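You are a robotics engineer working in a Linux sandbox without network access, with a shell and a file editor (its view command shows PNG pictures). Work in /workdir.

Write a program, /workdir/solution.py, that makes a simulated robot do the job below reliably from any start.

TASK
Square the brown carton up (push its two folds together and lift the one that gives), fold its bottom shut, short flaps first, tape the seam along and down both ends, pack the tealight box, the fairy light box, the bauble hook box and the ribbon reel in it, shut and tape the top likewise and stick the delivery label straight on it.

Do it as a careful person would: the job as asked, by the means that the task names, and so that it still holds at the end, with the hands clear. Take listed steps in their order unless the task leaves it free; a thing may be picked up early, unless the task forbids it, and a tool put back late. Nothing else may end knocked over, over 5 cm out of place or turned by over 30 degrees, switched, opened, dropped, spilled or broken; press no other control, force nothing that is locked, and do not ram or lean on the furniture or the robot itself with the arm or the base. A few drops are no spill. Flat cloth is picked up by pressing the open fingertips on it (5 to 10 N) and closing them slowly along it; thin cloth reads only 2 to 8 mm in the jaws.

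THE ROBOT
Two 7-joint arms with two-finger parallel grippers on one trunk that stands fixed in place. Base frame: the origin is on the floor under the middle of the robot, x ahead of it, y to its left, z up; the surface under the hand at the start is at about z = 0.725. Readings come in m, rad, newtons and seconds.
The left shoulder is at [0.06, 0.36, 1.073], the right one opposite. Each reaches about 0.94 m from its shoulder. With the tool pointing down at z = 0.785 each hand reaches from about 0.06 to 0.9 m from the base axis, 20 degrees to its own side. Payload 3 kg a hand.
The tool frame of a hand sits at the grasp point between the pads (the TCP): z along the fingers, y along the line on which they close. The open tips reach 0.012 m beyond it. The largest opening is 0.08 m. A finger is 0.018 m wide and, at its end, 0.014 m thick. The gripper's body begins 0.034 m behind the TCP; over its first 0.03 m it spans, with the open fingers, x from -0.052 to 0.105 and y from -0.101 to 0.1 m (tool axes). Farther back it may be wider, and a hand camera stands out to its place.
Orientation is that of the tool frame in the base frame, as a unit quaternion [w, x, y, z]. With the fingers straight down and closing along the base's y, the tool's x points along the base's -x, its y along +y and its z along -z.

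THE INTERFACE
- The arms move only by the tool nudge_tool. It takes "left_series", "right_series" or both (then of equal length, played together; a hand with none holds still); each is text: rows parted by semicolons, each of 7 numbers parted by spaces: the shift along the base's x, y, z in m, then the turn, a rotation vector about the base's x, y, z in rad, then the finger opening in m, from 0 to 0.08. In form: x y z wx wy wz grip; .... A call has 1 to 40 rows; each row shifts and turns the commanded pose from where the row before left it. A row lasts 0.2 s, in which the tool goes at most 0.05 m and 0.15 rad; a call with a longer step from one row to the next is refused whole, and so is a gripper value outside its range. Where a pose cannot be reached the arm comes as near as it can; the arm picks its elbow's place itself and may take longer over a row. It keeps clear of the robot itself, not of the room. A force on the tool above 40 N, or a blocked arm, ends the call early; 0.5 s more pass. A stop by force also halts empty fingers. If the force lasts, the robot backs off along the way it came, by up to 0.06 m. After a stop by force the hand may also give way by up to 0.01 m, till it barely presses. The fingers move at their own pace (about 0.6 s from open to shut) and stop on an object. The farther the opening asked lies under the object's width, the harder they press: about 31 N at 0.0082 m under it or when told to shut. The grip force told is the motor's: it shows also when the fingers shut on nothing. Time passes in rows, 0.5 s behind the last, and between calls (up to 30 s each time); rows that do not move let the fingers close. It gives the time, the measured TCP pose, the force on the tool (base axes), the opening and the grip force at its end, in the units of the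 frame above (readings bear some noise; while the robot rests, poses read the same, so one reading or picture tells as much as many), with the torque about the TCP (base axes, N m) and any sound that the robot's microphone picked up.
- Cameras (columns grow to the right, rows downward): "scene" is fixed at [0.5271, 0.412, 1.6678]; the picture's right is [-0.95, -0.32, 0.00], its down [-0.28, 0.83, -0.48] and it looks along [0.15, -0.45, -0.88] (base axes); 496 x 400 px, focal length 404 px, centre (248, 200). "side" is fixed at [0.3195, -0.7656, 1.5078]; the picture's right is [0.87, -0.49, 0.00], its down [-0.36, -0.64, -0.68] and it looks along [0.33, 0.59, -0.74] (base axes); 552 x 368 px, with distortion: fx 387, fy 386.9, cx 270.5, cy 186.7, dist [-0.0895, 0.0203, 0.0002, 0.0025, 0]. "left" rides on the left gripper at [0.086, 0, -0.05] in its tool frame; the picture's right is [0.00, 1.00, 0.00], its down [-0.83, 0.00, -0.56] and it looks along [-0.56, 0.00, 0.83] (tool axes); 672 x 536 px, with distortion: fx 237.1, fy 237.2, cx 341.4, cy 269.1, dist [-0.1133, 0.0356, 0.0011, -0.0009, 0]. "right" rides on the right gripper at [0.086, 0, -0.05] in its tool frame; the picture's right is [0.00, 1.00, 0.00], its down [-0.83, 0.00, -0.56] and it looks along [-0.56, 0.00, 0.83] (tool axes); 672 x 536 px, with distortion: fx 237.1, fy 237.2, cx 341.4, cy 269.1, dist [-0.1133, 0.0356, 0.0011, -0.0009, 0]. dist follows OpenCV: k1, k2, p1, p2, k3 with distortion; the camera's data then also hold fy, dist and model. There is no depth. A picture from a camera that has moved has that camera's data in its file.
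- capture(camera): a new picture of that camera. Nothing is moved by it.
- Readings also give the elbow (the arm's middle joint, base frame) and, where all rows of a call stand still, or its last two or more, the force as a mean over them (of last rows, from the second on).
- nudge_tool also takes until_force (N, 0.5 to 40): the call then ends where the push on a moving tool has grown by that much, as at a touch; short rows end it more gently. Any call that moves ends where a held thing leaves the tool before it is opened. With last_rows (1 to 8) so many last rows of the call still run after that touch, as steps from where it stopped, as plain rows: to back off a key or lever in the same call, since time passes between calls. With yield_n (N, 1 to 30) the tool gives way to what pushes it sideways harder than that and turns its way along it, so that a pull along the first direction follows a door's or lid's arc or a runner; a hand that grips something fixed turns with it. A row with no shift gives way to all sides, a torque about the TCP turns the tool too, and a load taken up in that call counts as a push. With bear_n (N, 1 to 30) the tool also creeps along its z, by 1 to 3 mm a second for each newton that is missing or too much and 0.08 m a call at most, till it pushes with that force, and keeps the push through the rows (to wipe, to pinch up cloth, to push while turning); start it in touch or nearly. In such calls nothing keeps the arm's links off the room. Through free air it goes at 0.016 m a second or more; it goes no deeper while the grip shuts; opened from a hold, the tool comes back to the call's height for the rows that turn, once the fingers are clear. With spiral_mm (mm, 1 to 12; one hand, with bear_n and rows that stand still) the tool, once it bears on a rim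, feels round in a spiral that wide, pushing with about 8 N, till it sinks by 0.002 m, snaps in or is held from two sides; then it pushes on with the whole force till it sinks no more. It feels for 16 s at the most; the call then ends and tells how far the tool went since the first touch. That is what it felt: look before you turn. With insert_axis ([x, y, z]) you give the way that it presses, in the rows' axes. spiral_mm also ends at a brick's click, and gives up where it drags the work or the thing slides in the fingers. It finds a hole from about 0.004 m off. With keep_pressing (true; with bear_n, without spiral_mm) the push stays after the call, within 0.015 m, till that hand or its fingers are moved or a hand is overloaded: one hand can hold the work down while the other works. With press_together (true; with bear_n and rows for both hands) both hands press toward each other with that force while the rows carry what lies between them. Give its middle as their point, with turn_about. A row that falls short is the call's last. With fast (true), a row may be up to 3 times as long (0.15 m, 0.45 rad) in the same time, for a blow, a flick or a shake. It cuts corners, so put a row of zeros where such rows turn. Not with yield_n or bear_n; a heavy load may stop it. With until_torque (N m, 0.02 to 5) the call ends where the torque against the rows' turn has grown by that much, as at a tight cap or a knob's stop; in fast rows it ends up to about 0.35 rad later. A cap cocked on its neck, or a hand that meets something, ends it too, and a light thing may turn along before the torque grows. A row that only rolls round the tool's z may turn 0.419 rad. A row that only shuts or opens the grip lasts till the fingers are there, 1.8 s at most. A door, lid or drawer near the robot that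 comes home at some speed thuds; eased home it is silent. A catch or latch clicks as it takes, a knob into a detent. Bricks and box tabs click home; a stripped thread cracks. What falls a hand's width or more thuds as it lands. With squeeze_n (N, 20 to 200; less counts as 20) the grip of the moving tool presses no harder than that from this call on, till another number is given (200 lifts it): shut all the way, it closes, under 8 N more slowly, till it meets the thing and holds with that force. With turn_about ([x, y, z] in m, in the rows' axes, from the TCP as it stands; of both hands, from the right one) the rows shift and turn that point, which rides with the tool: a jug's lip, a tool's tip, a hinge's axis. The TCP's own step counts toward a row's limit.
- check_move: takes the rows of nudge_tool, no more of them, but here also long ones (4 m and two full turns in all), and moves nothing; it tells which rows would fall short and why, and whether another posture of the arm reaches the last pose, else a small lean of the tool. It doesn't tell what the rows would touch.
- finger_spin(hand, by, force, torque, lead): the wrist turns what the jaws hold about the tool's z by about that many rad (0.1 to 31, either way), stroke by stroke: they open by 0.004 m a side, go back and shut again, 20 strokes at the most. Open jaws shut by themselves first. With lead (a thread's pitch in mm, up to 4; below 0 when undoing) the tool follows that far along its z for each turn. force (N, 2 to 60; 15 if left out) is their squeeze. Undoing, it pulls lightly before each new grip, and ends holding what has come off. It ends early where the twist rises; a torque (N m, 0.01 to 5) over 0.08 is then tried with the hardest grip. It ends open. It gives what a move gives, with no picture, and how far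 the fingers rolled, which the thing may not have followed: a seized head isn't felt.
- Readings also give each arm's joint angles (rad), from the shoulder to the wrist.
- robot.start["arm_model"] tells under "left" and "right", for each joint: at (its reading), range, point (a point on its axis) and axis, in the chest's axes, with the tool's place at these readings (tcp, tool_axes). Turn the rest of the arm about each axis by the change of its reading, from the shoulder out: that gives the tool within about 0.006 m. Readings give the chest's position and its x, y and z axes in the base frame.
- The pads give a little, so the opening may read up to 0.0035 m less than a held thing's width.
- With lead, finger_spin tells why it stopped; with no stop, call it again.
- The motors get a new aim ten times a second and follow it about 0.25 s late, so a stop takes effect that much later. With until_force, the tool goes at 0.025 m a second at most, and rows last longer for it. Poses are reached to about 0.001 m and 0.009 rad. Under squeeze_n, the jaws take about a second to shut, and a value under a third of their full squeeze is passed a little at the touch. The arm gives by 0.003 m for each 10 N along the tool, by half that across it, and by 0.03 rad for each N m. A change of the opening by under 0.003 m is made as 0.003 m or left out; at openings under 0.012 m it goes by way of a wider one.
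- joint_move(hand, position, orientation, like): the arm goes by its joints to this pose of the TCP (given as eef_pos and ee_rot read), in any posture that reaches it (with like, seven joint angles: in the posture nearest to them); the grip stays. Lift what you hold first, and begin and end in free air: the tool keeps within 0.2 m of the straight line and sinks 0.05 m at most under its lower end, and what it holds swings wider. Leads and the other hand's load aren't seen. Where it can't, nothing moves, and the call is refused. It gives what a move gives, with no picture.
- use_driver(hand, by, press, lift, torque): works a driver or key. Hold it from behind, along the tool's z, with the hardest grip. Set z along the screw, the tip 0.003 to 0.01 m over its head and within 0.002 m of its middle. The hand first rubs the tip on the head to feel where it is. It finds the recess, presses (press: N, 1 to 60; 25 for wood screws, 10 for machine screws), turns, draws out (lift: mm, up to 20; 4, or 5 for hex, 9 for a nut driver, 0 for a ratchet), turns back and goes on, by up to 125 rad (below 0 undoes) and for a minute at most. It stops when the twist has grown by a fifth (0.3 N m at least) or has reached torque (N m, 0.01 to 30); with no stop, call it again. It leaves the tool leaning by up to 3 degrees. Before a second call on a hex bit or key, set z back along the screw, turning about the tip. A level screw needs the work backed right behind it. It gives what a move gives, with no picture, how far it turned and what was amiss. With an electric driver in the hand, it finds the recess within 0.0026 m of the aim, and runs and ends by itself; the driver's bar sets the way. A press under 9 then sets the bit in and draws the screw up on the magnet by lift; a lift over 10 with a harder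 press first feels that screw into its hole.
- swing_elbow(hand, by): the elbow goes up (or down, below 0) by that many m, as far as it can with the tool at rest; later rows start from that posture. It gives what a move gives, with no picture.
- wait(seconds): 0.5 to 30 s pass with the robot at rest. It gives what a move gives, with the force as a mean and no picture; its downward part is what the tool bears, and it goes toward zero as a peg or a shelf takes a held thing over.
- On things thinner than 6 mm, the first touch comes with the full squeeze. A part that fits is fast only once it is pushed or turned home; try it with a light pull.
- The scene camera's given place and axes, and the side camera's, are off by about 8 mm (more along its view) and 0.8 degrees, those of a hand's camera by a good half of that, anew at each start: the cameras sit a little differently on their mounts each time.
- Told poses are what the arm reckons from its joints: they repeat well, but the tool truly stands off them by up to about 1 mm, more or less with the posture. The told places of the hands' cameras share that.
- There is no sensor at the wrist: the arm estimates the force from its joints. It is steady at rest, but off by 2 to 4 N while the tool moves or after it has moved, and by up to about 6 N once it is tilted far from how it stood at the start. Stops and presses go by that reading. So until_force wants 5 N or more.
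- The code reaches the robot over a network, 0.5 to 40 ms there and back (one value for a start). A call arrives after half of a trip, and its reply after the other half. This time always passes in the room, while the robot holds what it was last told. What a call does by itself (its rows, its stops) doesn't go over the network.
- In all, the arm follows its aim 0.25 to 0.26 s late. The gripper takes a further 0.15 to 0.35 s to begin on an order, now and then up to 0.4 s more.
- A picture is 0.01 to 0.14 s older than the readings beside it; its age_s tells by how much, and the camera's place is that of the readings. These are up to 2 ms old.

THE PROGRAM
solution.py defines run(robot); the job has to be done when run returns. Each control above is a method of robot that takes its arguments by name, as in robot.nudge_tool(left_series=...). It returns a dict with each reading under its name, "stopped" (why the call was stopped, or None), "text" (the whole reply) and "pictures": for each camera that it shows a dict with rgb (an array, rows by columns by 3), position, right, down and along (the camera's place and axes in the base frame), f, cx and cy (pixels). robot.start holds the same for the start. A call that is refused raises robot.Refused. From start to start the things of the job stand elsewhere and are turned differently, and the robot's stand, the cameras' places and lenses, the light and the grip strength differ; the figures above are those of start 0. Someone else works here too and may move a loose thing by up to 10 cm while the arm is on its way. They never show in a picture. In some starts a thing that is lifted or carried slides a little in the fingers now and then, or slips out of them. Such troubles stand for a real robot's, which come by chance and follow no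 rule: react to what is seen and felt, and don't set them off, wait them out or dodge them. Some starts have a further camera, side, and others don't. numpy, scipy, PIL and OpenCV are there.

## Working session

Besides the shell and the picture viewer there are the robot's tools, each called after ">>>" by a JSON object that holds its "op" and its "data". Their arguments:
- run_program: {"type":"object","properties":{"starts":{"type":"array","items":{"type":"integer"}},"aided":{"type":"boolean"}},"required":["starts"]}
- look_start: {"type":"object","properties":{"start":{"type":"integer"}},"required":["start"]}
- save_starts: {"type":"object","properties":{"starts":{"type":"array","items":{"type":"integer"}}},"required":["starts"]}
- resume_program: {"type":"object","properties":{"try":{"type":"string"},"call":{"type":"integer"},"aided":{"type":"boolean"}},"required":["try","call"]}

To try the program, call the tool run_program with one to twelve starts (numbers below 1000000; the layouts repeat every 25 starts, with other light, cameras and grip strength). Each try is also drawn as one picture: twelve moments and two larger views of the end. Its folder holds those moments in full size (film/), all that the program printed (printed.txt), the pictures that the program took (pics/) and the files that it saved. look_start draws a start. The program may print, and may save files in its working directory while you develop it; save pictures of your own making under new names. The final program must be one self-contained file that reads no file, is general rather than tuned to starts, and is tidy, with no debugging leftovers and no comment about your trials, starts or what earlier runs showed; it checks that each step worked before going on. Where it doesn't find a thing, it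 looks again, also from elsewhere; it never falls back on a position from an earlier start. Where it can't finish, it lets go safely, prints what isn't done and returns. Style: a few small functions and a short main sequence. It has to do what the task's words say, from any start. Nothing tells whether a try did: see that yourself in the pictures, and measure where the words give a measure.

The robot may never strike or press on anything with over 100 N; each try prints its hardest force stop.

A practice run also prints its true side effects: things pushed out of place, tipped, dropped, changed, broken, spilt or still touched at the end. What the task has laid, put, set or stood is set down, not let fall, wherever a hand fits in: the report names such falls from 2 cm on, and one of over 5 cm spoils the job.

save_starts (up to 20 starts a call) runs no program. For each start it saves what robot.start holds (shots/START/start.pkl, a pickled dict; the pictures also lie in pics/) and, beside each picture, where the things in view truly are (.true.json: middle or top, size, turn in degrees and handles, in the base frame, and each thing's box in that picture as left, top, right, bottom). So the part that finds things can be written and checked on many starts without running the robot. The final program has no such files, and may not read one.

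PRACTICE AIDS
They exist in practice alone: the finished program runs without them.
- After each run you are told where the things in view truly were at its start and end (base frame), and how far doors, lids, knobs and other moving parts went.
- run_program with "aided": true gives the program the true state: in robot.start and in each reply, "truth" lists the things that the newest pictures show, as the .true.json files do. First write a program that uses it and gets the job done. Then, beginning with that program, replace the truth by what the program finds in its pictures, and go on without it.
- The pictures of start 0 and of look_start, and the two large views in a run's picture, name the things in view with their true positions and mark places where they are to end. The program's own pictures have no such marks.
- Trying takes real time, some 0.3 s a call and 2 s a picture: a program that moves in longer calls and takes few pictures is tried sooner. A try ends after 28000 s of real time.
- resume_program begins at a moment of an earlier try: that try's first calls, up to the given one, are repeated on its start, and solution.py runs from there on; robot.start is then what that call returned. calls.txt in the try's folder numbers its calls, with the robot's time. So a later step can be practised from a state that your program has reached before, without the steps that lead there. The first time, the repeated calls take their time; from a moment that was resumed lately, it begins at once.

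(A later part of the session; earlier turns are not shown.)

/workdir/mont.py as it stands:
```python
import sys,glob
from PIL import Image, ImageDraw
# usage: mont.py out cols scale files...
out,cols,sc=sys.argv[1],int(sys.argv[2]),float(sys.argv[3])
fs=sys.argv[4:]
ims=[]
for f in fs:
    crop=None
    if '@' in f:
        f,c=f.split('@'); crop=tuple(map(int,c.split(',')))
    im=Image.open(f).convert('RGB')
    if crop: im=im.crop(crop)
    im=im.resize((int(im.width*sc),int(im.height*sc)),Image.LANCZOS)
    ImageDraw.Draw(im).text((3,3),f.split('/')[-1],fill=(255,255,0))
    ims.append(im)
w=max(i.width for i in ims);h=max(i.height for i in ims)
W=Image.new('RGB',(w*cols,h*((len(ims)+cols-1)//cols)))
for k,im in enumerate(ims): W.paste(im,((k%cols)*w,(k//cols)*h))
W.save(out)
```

```bash
cd /workdir && for d in runs/061_*; do echo "--- $d"; grep -E 'DROP|RECOV|FAILED|Trouble|poke|dragged|tipped|laid|not to be|gun back' $d/log.txt | cut -c1-130; done
```

```text
--- runs/061_start127
DROP 0 18 23 False 1 [  0.87374001  -0.40618422 164.54311096] 289.4
   poke 1 [  0.873  -0.409 163.913] [ -7. -24.   0. 164.]
   dragged [  0.66        -0.36       164.54311096] [ 1.4 -1.2  2.1]
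The tape gun is not to be seen on the table.
Trouble: the tape gun is not found
The tape gun is not to be seen on the table.
Trouble: the tape gun is not found
FAILED
--- runs/061_start128
DROP 0 14 24 False 1 [  1.05277098  -0.35322503 -28.94940926] 299.3
Trouble: the tape gun is out of reach
Trouble: the tape gun is out of reach
FAILED
--- runs/061_start129
Trouble: stopped in row 1 (left hand): the held thing left the tool; the commanded pose is now the measured one
Trouble: the ribbon reel has been moved
--- runs/061_start130
Trouble: the tealight box has been moved
Trouble: stopped in row 2 (left hand): the held thing left the tool; the commanded pose is now the measured one
--- runs/061_start131
DROP 0 7 24 False 0 [ 0.72461337 -0.34521939 -5.57474154] 331.2
   gun back 0.0219 [ 1.  -0.4 -2.7] (array([ 0.3, -0.1, -0.1]), array([ 0.3, -0.2,  0.4])) 
RECOVERED 354.1
DROP 1 7 24 False 0 [  0.75042299  -0.40028549 -36.59840899] 390.0
   gun back 0.0219 [-0.4  1.1 -1.3] (array([-0.3, -1.1,  0.9]), array([-0.2, -0.5,  0.3])) 
RECOVERED 416.0
DROP 2 15 24 True 0 [  0.78877421  -0.1613623  -37.03012852] 473.6
Trouble: the tape gun is out of reach
Trouble: the tape gun is out of reach
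FAILED
--- runs/061_start132
DROP 0 22 23 False 0 [   0.89264505   -0.08791974 -169.69644438] 266.1
Trouble: the tape gun is out of reach
Trouble: the tape gun is out of reach
FAILED
--- runs/061_start133
Trouble: the bauble hook box has been moved
Trouble: the bauble hook box has been moved
--- runs/061_start135
Trouble: stopped in row 8 (left hand): the held thing left the tool; the commanded pose is now the measured one
DROP 0 13 24 True 1 [ 0.78707751 -0.20403686 -6.14524412] 339.2
   poke 1 [ 0.786 -0.201 -5.472] [-10.   1.   0.  85.]
Trouble: stopped in row 18 (right hand): the force on the tool passed its limit at 40 N (the readings are from after the stop); th
Trouble: the tape gun is not where it was
FAILED
--- runs/061_start136
DROP 0 3 24 False 0 [ 0.75107608 -0.40555817 -8.01069273] 287.0
   gun back 0.0218 [ 0.9 -1.8 -2.5] (array([ 0. , -0.4,  0.4]), array([-0.1, -1.8, -0.1])) 
RECOVERED 312.7
DROP 1 8 24 True 0 [  0.75463522  -0.33562693 -30.38425839] 353.8
   poke 0 [  0.755  -0.335 -30.634] [  5.   9.  -0. 149.]
   dragged [  0.72        -0.39       -30.38425839] [2.4 3.1 5.7]
   poke 0 [  0.722  -0.389 -32.622] [  5.   8.  -0. 147.]
   dragged [  0.69        -0.39       -32.34365372] [ 4.3 -0.4  6.6]
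   laid 0.0218 [ 0.9 -1.7  3. ] [-0.13, -0.39, 0.09] 
Trouble: stopped in row 2 (right hand): the held thing left the tool; the commanded pose is now the measured one
   gun back 0.0218 [ 2.  -0.4 -3.9] (array([-0.3,  1.2,  0. ]), array([-0.4,  0.1, -0.1])) 
RECOVERED 600.1
DROP 2 14 24 False 2 [  0.7028206  -0.2006466 112.7074474] 656.4
Trouble: the tape gun is out of reach
Trouble: the tape gun is out of reach
FAILED
--- runs/061_start137
DROP 0 5 25 True 0 [  0.7516541   -0.34737218 -95.33028144] 281.3
   poke 0 [  0.751  -0.348 -95.363] [10. -1.  0. 85.]
   dragged [  0.72        -0.48       -95.33028144] [-0.6  2.2  5.3]
   poke 0 [ 0.722 -0.478  3.54 ] [ -1.  10.   0. 184.]
   dragged [ 0.75      -0.33       3.5294304] [-3.8 -2.2  6.3]
   gun back 0.022 [-1.6  0.4 -3.4] (array([-0.5, -0.7,  0.9]), array([-0.5, -1. ,  0.6])) 
RECOVERED 412.1
DROP 1 11 25 False 2 [ 0.76106    -0.34065276 92.12910913] 451.8
   poke 2 [ 0.76  -0.342 92.659] [ 9. -5.  0. 63.]
   dragged [ 0.72       -0.33       92.12910913] [-0.2 -1.1 13.2]
   poke 2 [ 0.75  -0.34  94.944] [ 9. -4.  0. 65.]
   dragged [ 0.69       -0.33       94.33014275] [-3.  -1.8  9.3]
The tape gun is not to be seen on the table.
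Trouble: the tape gun is not found
The tape gun is not to be seen on the table.
Trouble: the tape gun is not found
FAILED
--- runs/061_start138
Trouble: the ribbon reel has been moved
DROP 0 4 24 True 0 [  0.79180064  -0.39512539 -16.06027165] 374.1
   gun back 0.0219 [-1.   0.2 -1.9] (array([-0.5, -0.2,  0.5]), array([-0.5,  0. ,  2.1])) 
RECOVERED 397.0
DROP 1 11 24 True 0 [ 0.67104462 -0.36323154 10.22868728] 437.6
   poke 0 [ 0.669 -0.363 10.328] [ -2.  10.   0. 190.]
   dragged [ 0.75       -0.39       10.22868728] [-3.8  0.2  5.7]
   gun back 0.0219 [-0.5  0.1 -2.8] (array([-0. ,  0.2,  0.3]), array([0.1, 1.2, 0.5])) 
RECOVERED 520.9
DROP 2 22 24 False 0 [   0.86634141   -0.03019373 -104.74288037] 560.3
Trouble: the tape gun is out of reach
Trouble: the tape gun is out of reach
FAILED
--- runs/061_start140
DROP 0 17 23 True 2 [   0.74907648   -0.24817276 -170.12281127] 290.5
   poke 2 [   0.748   -0.248 -169.302] [ 19.  16.  -0. 131.]
   dragged [   0.66         -0.48       -170.12281127] [ 0.2  0.7 -0.7]
The tape gun is not to be seen on the table.
Trouble: the tape gun is not found
The tape gun is not to be seen on the table.
Trouble: the tape gun is not found
FAILED
```

```bash
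cd /workdir && for s in 127 128 131 132 135 136 137 138 140; do f=$(ls runs/061_start$s/film/* | tail -1); cp $f /tmp/e$s.png; done; python3 mont.py /tmp/a.png 3 1 /tmp/e{127,128,131,132,135,136,137,138,140}.png
```

```text
(no output)
```

View /tmp/a.png

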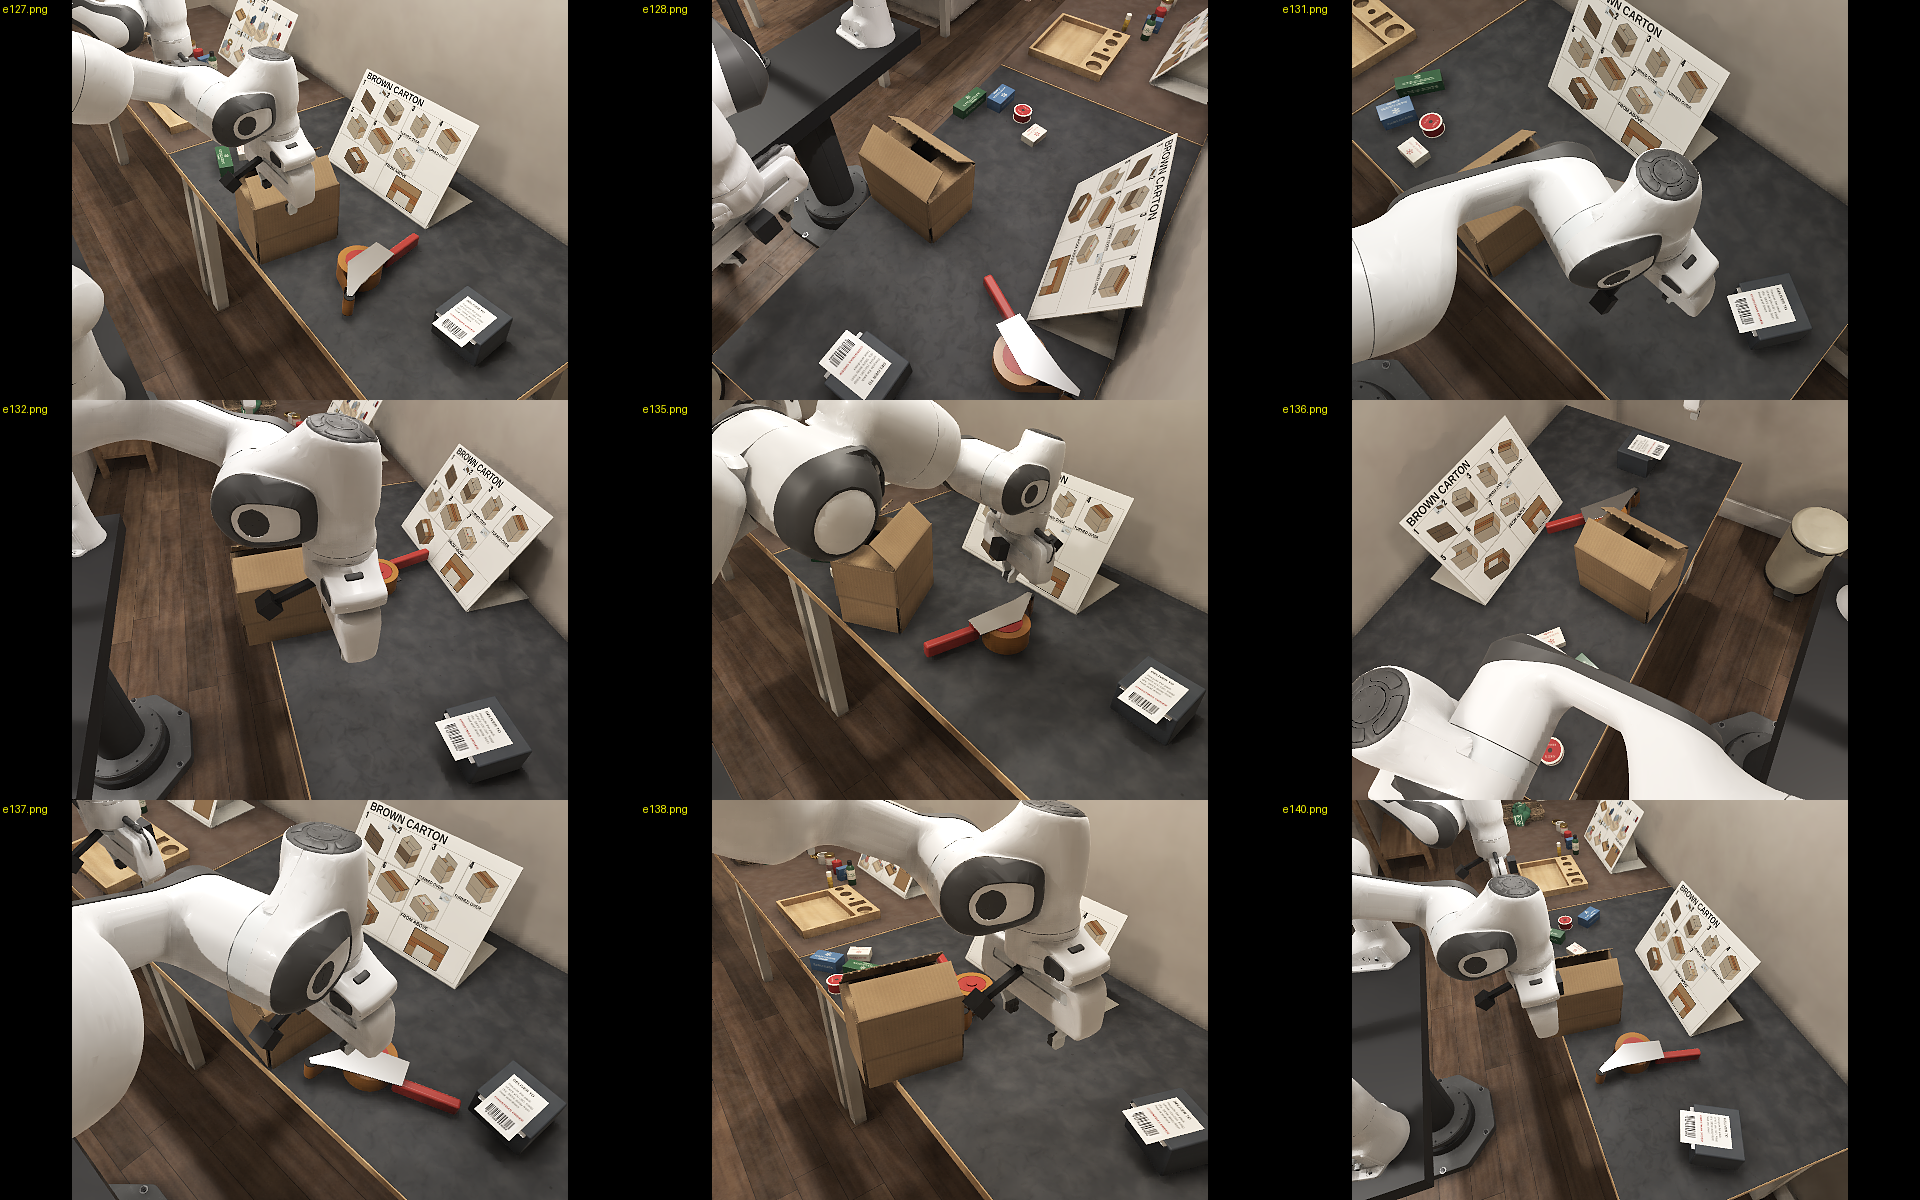

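```bash
cd /workdir && wc -l src/*.py && cat src/1_core.py src/2_shapes.py
```

```text
  223 src/1_core.py
  149 src/2_shapes.py
  369 src/3_sight.py
  874 src/4_steps.py
   73 src/5_main.py
   48 src/6_dev.py
 1736 total
"""Square a flat carton up, tape its bottom, pack four goods in it, tape its top and label it.

Lengths are in metres and angles in degrees. A spot is (x, y, yaw) on the table; the steps give their
poses in the frame of the spot at which the hand cameras have just seen the thing.
"""
import itertools
from collections import namedtuple
from contextlib import suppress

import cv2
import numpy as np
from scipy.spatial.transform import Rotation

X, Y, Z = np.eye(3)
DOWN = np.diag([-1.0, 1.0, -1.0])
SIDE = {'left': 1, 'right': -1}
TABLE = 0.725
TIP = 0.012                      # fingertips beyond the grasp point
FINGER = 0.009                   # half the width of a finger
SHOULDER = np.array([0.06, 0.36, 1.073])
WORK = np.array([0.646, -0.14, -7.0])    # where both hands reach all round the carton
EASY_POSTURE = [0, 0, 0, 2.1, 0, 1, 0]

Pose = namedtuple('Pose', 'p R grip')


class Trouble(Exception):
    """A move or a step did not go as planned."""


def require(condition, complaint):
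    if not condition:
        raise Trouble(complaint)


# ---------------------------------------------------------------- geometry

def vec(*values):
    return np.array(values, float)


def sin(angle):
    return np.sin(np.radians(angle))


def cos(angle):
    return np.cos(np.radians(angle))


def rot(axis, angle):
    return cv2.Rodrigues(np.radians(angle) * np.asarray(axis, float))[0]


def wrap(angle, period=360):
    return (angle + period / 2) % period - period / 2


def aim(yaw, lean=0, toward=0):
    """Fingers down and turned by yaw, the wrist leaning toward the given compass direction."""
    return rot(rot(Z, toward) @ Y, lean) @ rot(Z, yaw) @ DOWN


def tip(point, R, grip=None):
    """The pose that has its fingertips at the point."""
    return Pose(np.asarray(point, float) - TIP * R[:, 2], R, grip)


def shifted(pose, by, grip=None):
    return Pose(pose.p + by, pose.R, pose.grip if grip is None else grip)


def at(spot, points):
    """Points given in the frame of a spot, in the base frame."""
    return np.asarray(points) @ rot(Z, spot[2]).T + vec(spot[0], spot[1], 0)


def seen_from(spot, points):
    """Points given in the base frame, in the frame of a spot."""
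    return (np.asarray(points) - vec(spot[0], spot[1], 0)) @ rot(Z, spot[2])


def placed(spot, pose):
    return Pose(at(spot, pose.p), rot(Z, spot[2]) @ pose.R, pose.grip)


def apart(spot, other):
    """How far two spots differ, a turn counting as its arc at 0.1 m."""
    return np.hypot(*(spot[:2] - other[:2])) + 0.1 * abs(np.radians(wrap(spot[2] - other[2])))


def swing_and_twist(hand, R):
    """Split an orientation into a lean from straight down and a roll within the wrist's range."""
    axis = np.cross(-Z, R[:, 2])
    lean = np.degrees(np.arctan2(np.linalg.norm(axis), -R[2, 2]))
    swing = axis * lean / max(np.linalg.norm(axis), 1e-9)
    rest = rot(swing, -1) @ R @ DOWN
    middle = SIDE[hand] * (-60 + 0.75 * lean)
    return np.r_[swing, middle + wrap(np.degrees(np.arctan2(rest[1, 0], rest[0, 0])) - middle)]


def between(hand, start, end, count):
    """Evenly spaced poses from start to end that never roll the wrist past its stop."""
    first, last = swing_and_twist(hand, start.R), swing_and_twist(hand, end.R)
    for share in np.linspace(0, 1, count + 1)[1:]:
        turn = first + share * (last - first)
        yield Pose(start.p + share * (end.p - start.p), rot(turn[:3], 1) @ aim(turn[3]), end.grip)


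# ---------------------------------------------------------------- moving

class Arms:
    """Plays lists of poses on one arm or on both together."""

    def __init__(self, robot):
        self.robot = robot
        self.readings = robot.start
        self.held = {}           # for a hand: what it holds, and its pose in that thing's frame
        self.heard = '' #D
        self.goal = {hand: self.pose(hand)._replace(grip=0.08) for hand in SIDE}

    def pose(self, hand):
        w, x, y, z = self.readings[hand + '_ee_rot']
        return Pose(np.array(self.readings[hand + '_eef_pos']), Rotation.from_quat([x, y, z, w]).as_matrix(), None)

    def force(self, hand):
        return np.array(self.readings[hand + '_ft_force'])

    def width(self, hand):
        return self.readings[hand + '_width']

    def note(self, reply):
        self.readings = reply
        self.heard += ' '.join(line for line in reply['text'].split('\n') if 'heard' in line) #D

    def wait(self, seconds):
        self.note(self.robot.wait(seconds=seconds))

    def paths(self, ways, step, turn):
        """Cut the ways into rows of the same number, from the present goals on; a hand that holds a thing stays shut."""
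        paths = {hand: [self.goal[hand]] for hand in ways}
        for ends in itertools.zip_longest(*ways.values()):
            legs, count = {}, 1
            for hand, end in zip(ways, ends):
                start = paths[hand][-1]
                end = end or start
                if end.grip is None or hand in self.held:
                    end = end._replace(grip=start.grip)
                change = swing_and_twist(hand, end.R) - swing_and_twist(hand, start.R)
                angle = np.linalg.norm(change[:3]) + abs(change[3])
                count = max(count, np.linalg.norm(end.p - start.p) / step, angle / turn)
                legs[hand] = (start, end)
            for hand, leg in legs.items():
                paths[hand] += between(hand, *leg, int(np.ceil(count - 1e-6)))
        return paths

    @staticmethod
    def series(paths):
        def row(a, b):
            turn = Rotation.from_matrix(b.R @ a.R.T).as_rotvec()
            return ' '.join(f'{value:.6f}' for value in (*(b.p.round(4) - a.p.round(4)), *turn, np.clip(b.grip, 0, 0.08)))
        return {hand + '_series': '; '.join(map(row, path, path[1:])) for hand, path in paths.items()}

    def move(self, spot=(0, 0, 0), left=(), right=(), step=0.045, turn=8, **options):
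        """Follow the poses, given in the frame of the spot. Returns whether a touch ended the move."""
        ways = {hand: [placed(spot, pose) for pose in way] for hand, way in zip(SIDE, (left, right)) if way}
        paths = self.paths(ways, step, turn)
        for first in range(0, len(next(iter(paths.values()))) - 1, 40):
            part = {hand: path[first:first + 41] for hand, path in paths.items()}
            self.note(self.robot.nudge_tool(**self.series(part), **options))
            reply = self.readings
            fault = reply['stopped'] or next((l for l in reply['text'].split('\n') if 'out of reach' in l), None)
            for hand, path in part.items():
                strayed = fault or 'bear_n' in options
                self.goal[hand] = self.pose(hand)._replace(grip=path[-1].grip) if strayed else path[-1]
            if fault and 'until_force' in options and 'as much as was asked' in fault:
                return True
            if fault and 'left the tool' in fault:
                self.held.clear()
            require(not fault, fault)
        return False

    def shift(self, hand, by, grip=None, **options):
        return self.move(**{hand: [shifted(self.goal[hand], by, grip)]}, **options)

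    def hold(self, hand, name, grasp, squeeze):
        self.shift(hand, 0 * Z, 0, squeeze_n=squeeze)
        self.held[hand] = (name, grasp)

    def let_go(self, hand, opening):
        self.held.pop(hand, None)
        self.shift(hand, 0 * Z, opening)

    def route(self, hand, end, height):
        """Up to the height, across, and down to the end."""
        start = self.goal[hand]
        return [shifted(start, max(0, height - start.p[2]) * Z), shifted(end, max(0, height - end.p[2]) * Z), end]

    def travel(self, spot=(0, 0, 0), height=1.06, turn=8, **ends):
        self.move(turn=turn, **{hand: self.route(hand, placed(spot, end), height) for hand, end in ends.items()})
        self.settle(*ends)

    def settle(self, *hands):
        """Take over the measured pose of hands in free air, so that the rows' small errors do not add up."""
        for hand in hands:
            self.goal[hand] = self.pose(hand)._replace(grip=self.goal[hand].grip)

    def tangled(self, hand, limit=1.6):
        """Whether the shoulder has flipped into its mirrored posture, in which the elbow gets in the way."""
        angles = self.readings[hand + '_joint angles']
        return max(abs(angles[0]), abs(angles[2]), abs(angles[4])) > limit

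    def untangle(self, hand, pose):
        """Go by the joints to the pose, in the plain posture."""
        x, y, z, w = Rotation.from_matrix(pose.R).as_quat()
        self.note(self.robot.joint_move(hand=hand, position=list(map(float, pose.p)), like=EASY_POSTURE,
                                        orientation=list(map(float, (w, x, y, z)))))
        self.settle(hand)

    def reaches(self, hand, way):
        paths = self.paths({hand: way}, step=0.25, turn=30)
        return 'every row is in reach' in self.robot.check_move(**self.series(paths))['text']


# ---------------------------------------------------------------- shapes
# A shape is a list of prisms, and a prism is an array of its two end polygons.

CARD = 0.0035
LENGTH, WIDTH, HEIGHT, FLAP = 0.22, 0.15, 0.102, 0.0755     # from crease to crease
STEP = 0.004                     # the short flaps' creases lie this much nearer to the middle
FOLD = (LENGTH + WIDTH) / 2      # from the middle of the flat carton to either fold
GOODS = {'tealight box': (0.118, 0.042, 0.036), 'fairy light box': (0.085, 0.05, 0.04),
         'bauble hook box': (0.065, 0.045, 0.025), 'ribbon reel': (0.056, 0.056, 0.03)}
LABEL = (0.114, 0.076)
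FEEDER = TABLE + 0.075
HANDLE = vec(-0.0774, -0.0254, TABLE + 0.029)                # where the tape gun is gripped, from its roll's middle
ROLLER = vec(0.1044, -0.0596, TABLE + 0.029)
ROLLER_RADIUS = 0.012

# The tape gun lies hub up, but may fall on any side: for each lie its turn and the height of its roll's middle.
HUB_UP, HUB_DOWN, ON_ROLL, ON_ROLLER = range(4)
LIES = [(np.eye(3), 0.029), (rot(X, 180), 0.029), (rot(Y, -20.7) @ rot(X, -90), 0.0528), (rot(Y, -6.9) @ rot(X, 90), 0.0587)]

# The squared carton turns about its cross axis by quarters; each stance has its own middle height.
FLAT, ON_END, BOTTOM_UP, ON_OTHER_END, UPRIGHT = range(5)
MIDDLE = TABLE + vec(CARD, LENGTH / 2 + CARD, HEIGHT / 2 + FLAP, LENGTH / 2 + CARD, (HEIGHT + CARD) / 2)
OUTWARD = (-X, X, Y, -Y)         # near, far, left and right wall
SHORT, LONG = slice(1, 3), slice(3, 5)    # the flaps in a form
SPLAYED = vec(0, -46, -46, -55, -55)

# The hand as boxes in the tool frame: body, cable block, camera, camera stalk and wrist.
HAND = [((-0.02, -0.102, -0.06), (0.02, 0.102, -0.034)), ((-0.031, -0.102, -0.125), (0.031, 0.102, -0.06)),
        ((-0.052, -0.015, -0.08), (0, 0.015, -0.045)), ((0.068, -0.013, -0.075), (0.105, 0.013, -0.04)),
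        ((0, -0.013, -0.085), (0.105, 0.013, -0.06)), ((-0.055, -0.055, -0.3), (0.055, 0.055, -0.1))]


def slab(corner, a, b, c):
    ring = corner + np.array([0 * a, a, a + b, b])
    return np.array([ring, ring + c])


def block(x, y, z):
    """A box between the given limits."""
    return slab(vec(x[0], y[0], z[0]), (x[1] - x[0]) * X, (y[1] - y[0]) * Y, (z[1] - z[0]) * Z)


def drum(x, y, radius, z):
    angles = np.arange(0, 360, 18)
    return np.array([np.c_[x + radius * cos(angles), y + radius * sin(angles), 0 * angles + level] for level in z])


def flat_shape():
    long, short = HEIGHT / 2 + FLAP, HEIGHT / 2 + FLAP - STEP
    return [block((-long, long), (FOLD - LENGTH, FOLD), (TABLE, TABLE + CARD)),
            block((-long, long), (-FOLD, LENGTH - FOLD), (TABLE + 0.009, TABLE + 0.0125)),
            block((-short, short), (-FOLD, FOLD), (TABLE + 0.003, TABLE + 0.0085))]


def carton_shape(stance, form):
    """The squared carton. Its form is its shear and the angles of the flaps at the end that is (or will next be) up."""
    shear, lower = form[0], 90 if stance >= ON_OTHER_END else 0
    shape = []
    for out, upper in zip(OUTWARD, form[1:]):
        is_long = abs(out[1])
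        along = np.cross(Z, out) * (LENGTH if is_long else WIDTH)
        corner = out * (WIDTH if is_long else LENGTH) / 2 - along / 2
        half = HEIGHT / 2 - (0 if is_long else STEP)
        shape.append(slab(corner - half * Z, along, 2 * half * Z, CARD * out))
        for up, angle in ((Z, upper), (-Z, lower)):
            flap, face = up * cos(angle) - out * sin(angle), out * cos(angle) + up * sin(angle)
            shape.append(slab(corner + half * up + CARD / 2 * (out - face), along, FLAP * flap, CARD * face))
    skew = np.array([[cos(shear), 0, 0], [sin(shear), 1, 0], [0, 0, 1]])
    if stance in (BOTTOM_UP, UPRIGHT):
        return [prism @ skew + MIDDLE[stance] * Z for prism in shape]
    return [prism @ (rot(Y, -90) @ skew).T + (TABLE + CARD + LENGTH / 2 * cos(shear)) * Z for prism in shape]


def good_shape(name):
    length, width, height = GOODS[name]
    if length == width:
        return [drum(0, 0, width / 2, (TABLE, TABLE + height))]
    return [block((-length / 2, length / 2), (-width / 2, width / 2), (TABLE, TABLE + height))]


def in_lie(lie, points):
    """Where points of the gun as it lies hub up are in another lie."""
    turn, height = LIES[lie]
    return (points - HANDLE * Z) @ turn.T + (TABLE + height) * Z


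def gun_shape(lie):
    """Its roll, its handle, its roller with the tape that runs there, and the rest of its nose."""
    tape = (TABLE + 0.005, TABLE + 0.053)
    parts = [drum(0, 0, 0.0528, tape), block((-0.1874, -0.0644), (-0.0364, -0.0144), (TABLE + 0.014, TABLE + 0.044)),
             np.array([[(-0.01, -0.052, z), (0.106, -0.072, z), (0.116, -0.06, z), (0.105, -0.048, z)] for z in tape]),
             block((0.07, 0.117), (-0.072, -0.018), (TABLE, TABLE + 0.058))]
    return [in_lie(lie, prism) for prism in parts]


def label_shape():
    return [block((-LABEL[0] / 2, LABEL[0] / 2), (-LABEL[1] / 2, LABEL[1] / 2), (FEEDER - 0.0002, FEEDER))]


def feeder_shape():
    return [block((-LABEL[0] / 2, 0.075), (-0.053, 0.053), (TABLE, FEEDER))]


def cloud(shape, spacing=0.012):
    """Points all over the shape's side faces and its two ends."""
    points = []
    for prism in shape:
        axis = prism.mean(axis=1, keepdims=True).repeat(prism.shape[1], axis=1)
        for inner, outer in ((prism[0], prism[1]), (axis[0], prism[0]), (axis[1], prism[1])):
            for a, b, c, d in zip(inner, outer, np.roll(inner, 1, 0), np.roll(outer, 1, 0)):
                u = np.linspace(0, 1, 2 + int(np.linalg.norm(b - a) / spacing))[:, None, None]
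                v = np.linspace(0, 1, 2 + int(np.linalg.norm(d - b) / spacing))[None, :, None]
                points.append(((a + u * (b - a)) * (1 - v) + (c + u * (d - c)) * v).reshape(-1, 3))
    return np.unique(np.concatenate(points).round(3), axis=0)


def gap(points, boxes):
    """The least distance from the points to the boxes; negative where one is inside."""
    beyond = [np.maximum(low - points, points - high) for low, high in np.array(boxes)]
    return min((np.linalg.norm(np.maximum(d, 0), axis=1) + np.minimum(d.max(axis=1), 0)).min() for d in beyond)


def wrist(hand, pose):
    """The middle of the wrist, and the way from there to the shoulder."""
    middle = pose.p - 0.21 * pose.R[:, 2]
    return middle, SHOULDER * (1, SIDE[hand], 1) - middle


def hand_gap(hand, pose, points):
    """How near the hand and the joint behind it come to the points or to the table."""
    middle, back = wrist(hand, pose)
    back -= (back @ pose.R[:, 2]) * pose.R[:, 2]
    joint = np.linalg.norm(points - middle - 0.088 * back / np.linalg.norm(back), axis=1).min() - 0.085
    outer = pose.grip / 2 + 0.014
    fingers = [((-FINGER, -outer, -0.01), (FINGER, outer, TIP)), ((-0.011, -outer - 0.012, -0.034), (0.011, outer + 0.012, -0.01))]
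    lowest = pose.p[2] + (np.array(HAND) * pose.R[2]).min(axis=1).sum(axis=1).min()
    return min(gap((points - pose.p) @ pose.R, HAND + fingers), joint, lowest - TABLE - 0.004)


def hand_shape(pose, opening):
    """What the hand's body and fingers hide from a camera."""
    shape = [block(*zip(*box)) for box in HAND[:2]]
    for side in (1, -1):
        inner = side * opening / 2
        shape.append(block((-0.01, 0.01), (inner, inner + side * 0.016), (-0.012, TIP + 0.001)))
        shape.append(slab(vec(-0.012, inner, -0.006), 0.024 * X, side * 0.018 * Y, vec(0, side * 0.012, -0.034)))
    return [prism @ pose.R.T + pose.p for prism in shape]
```

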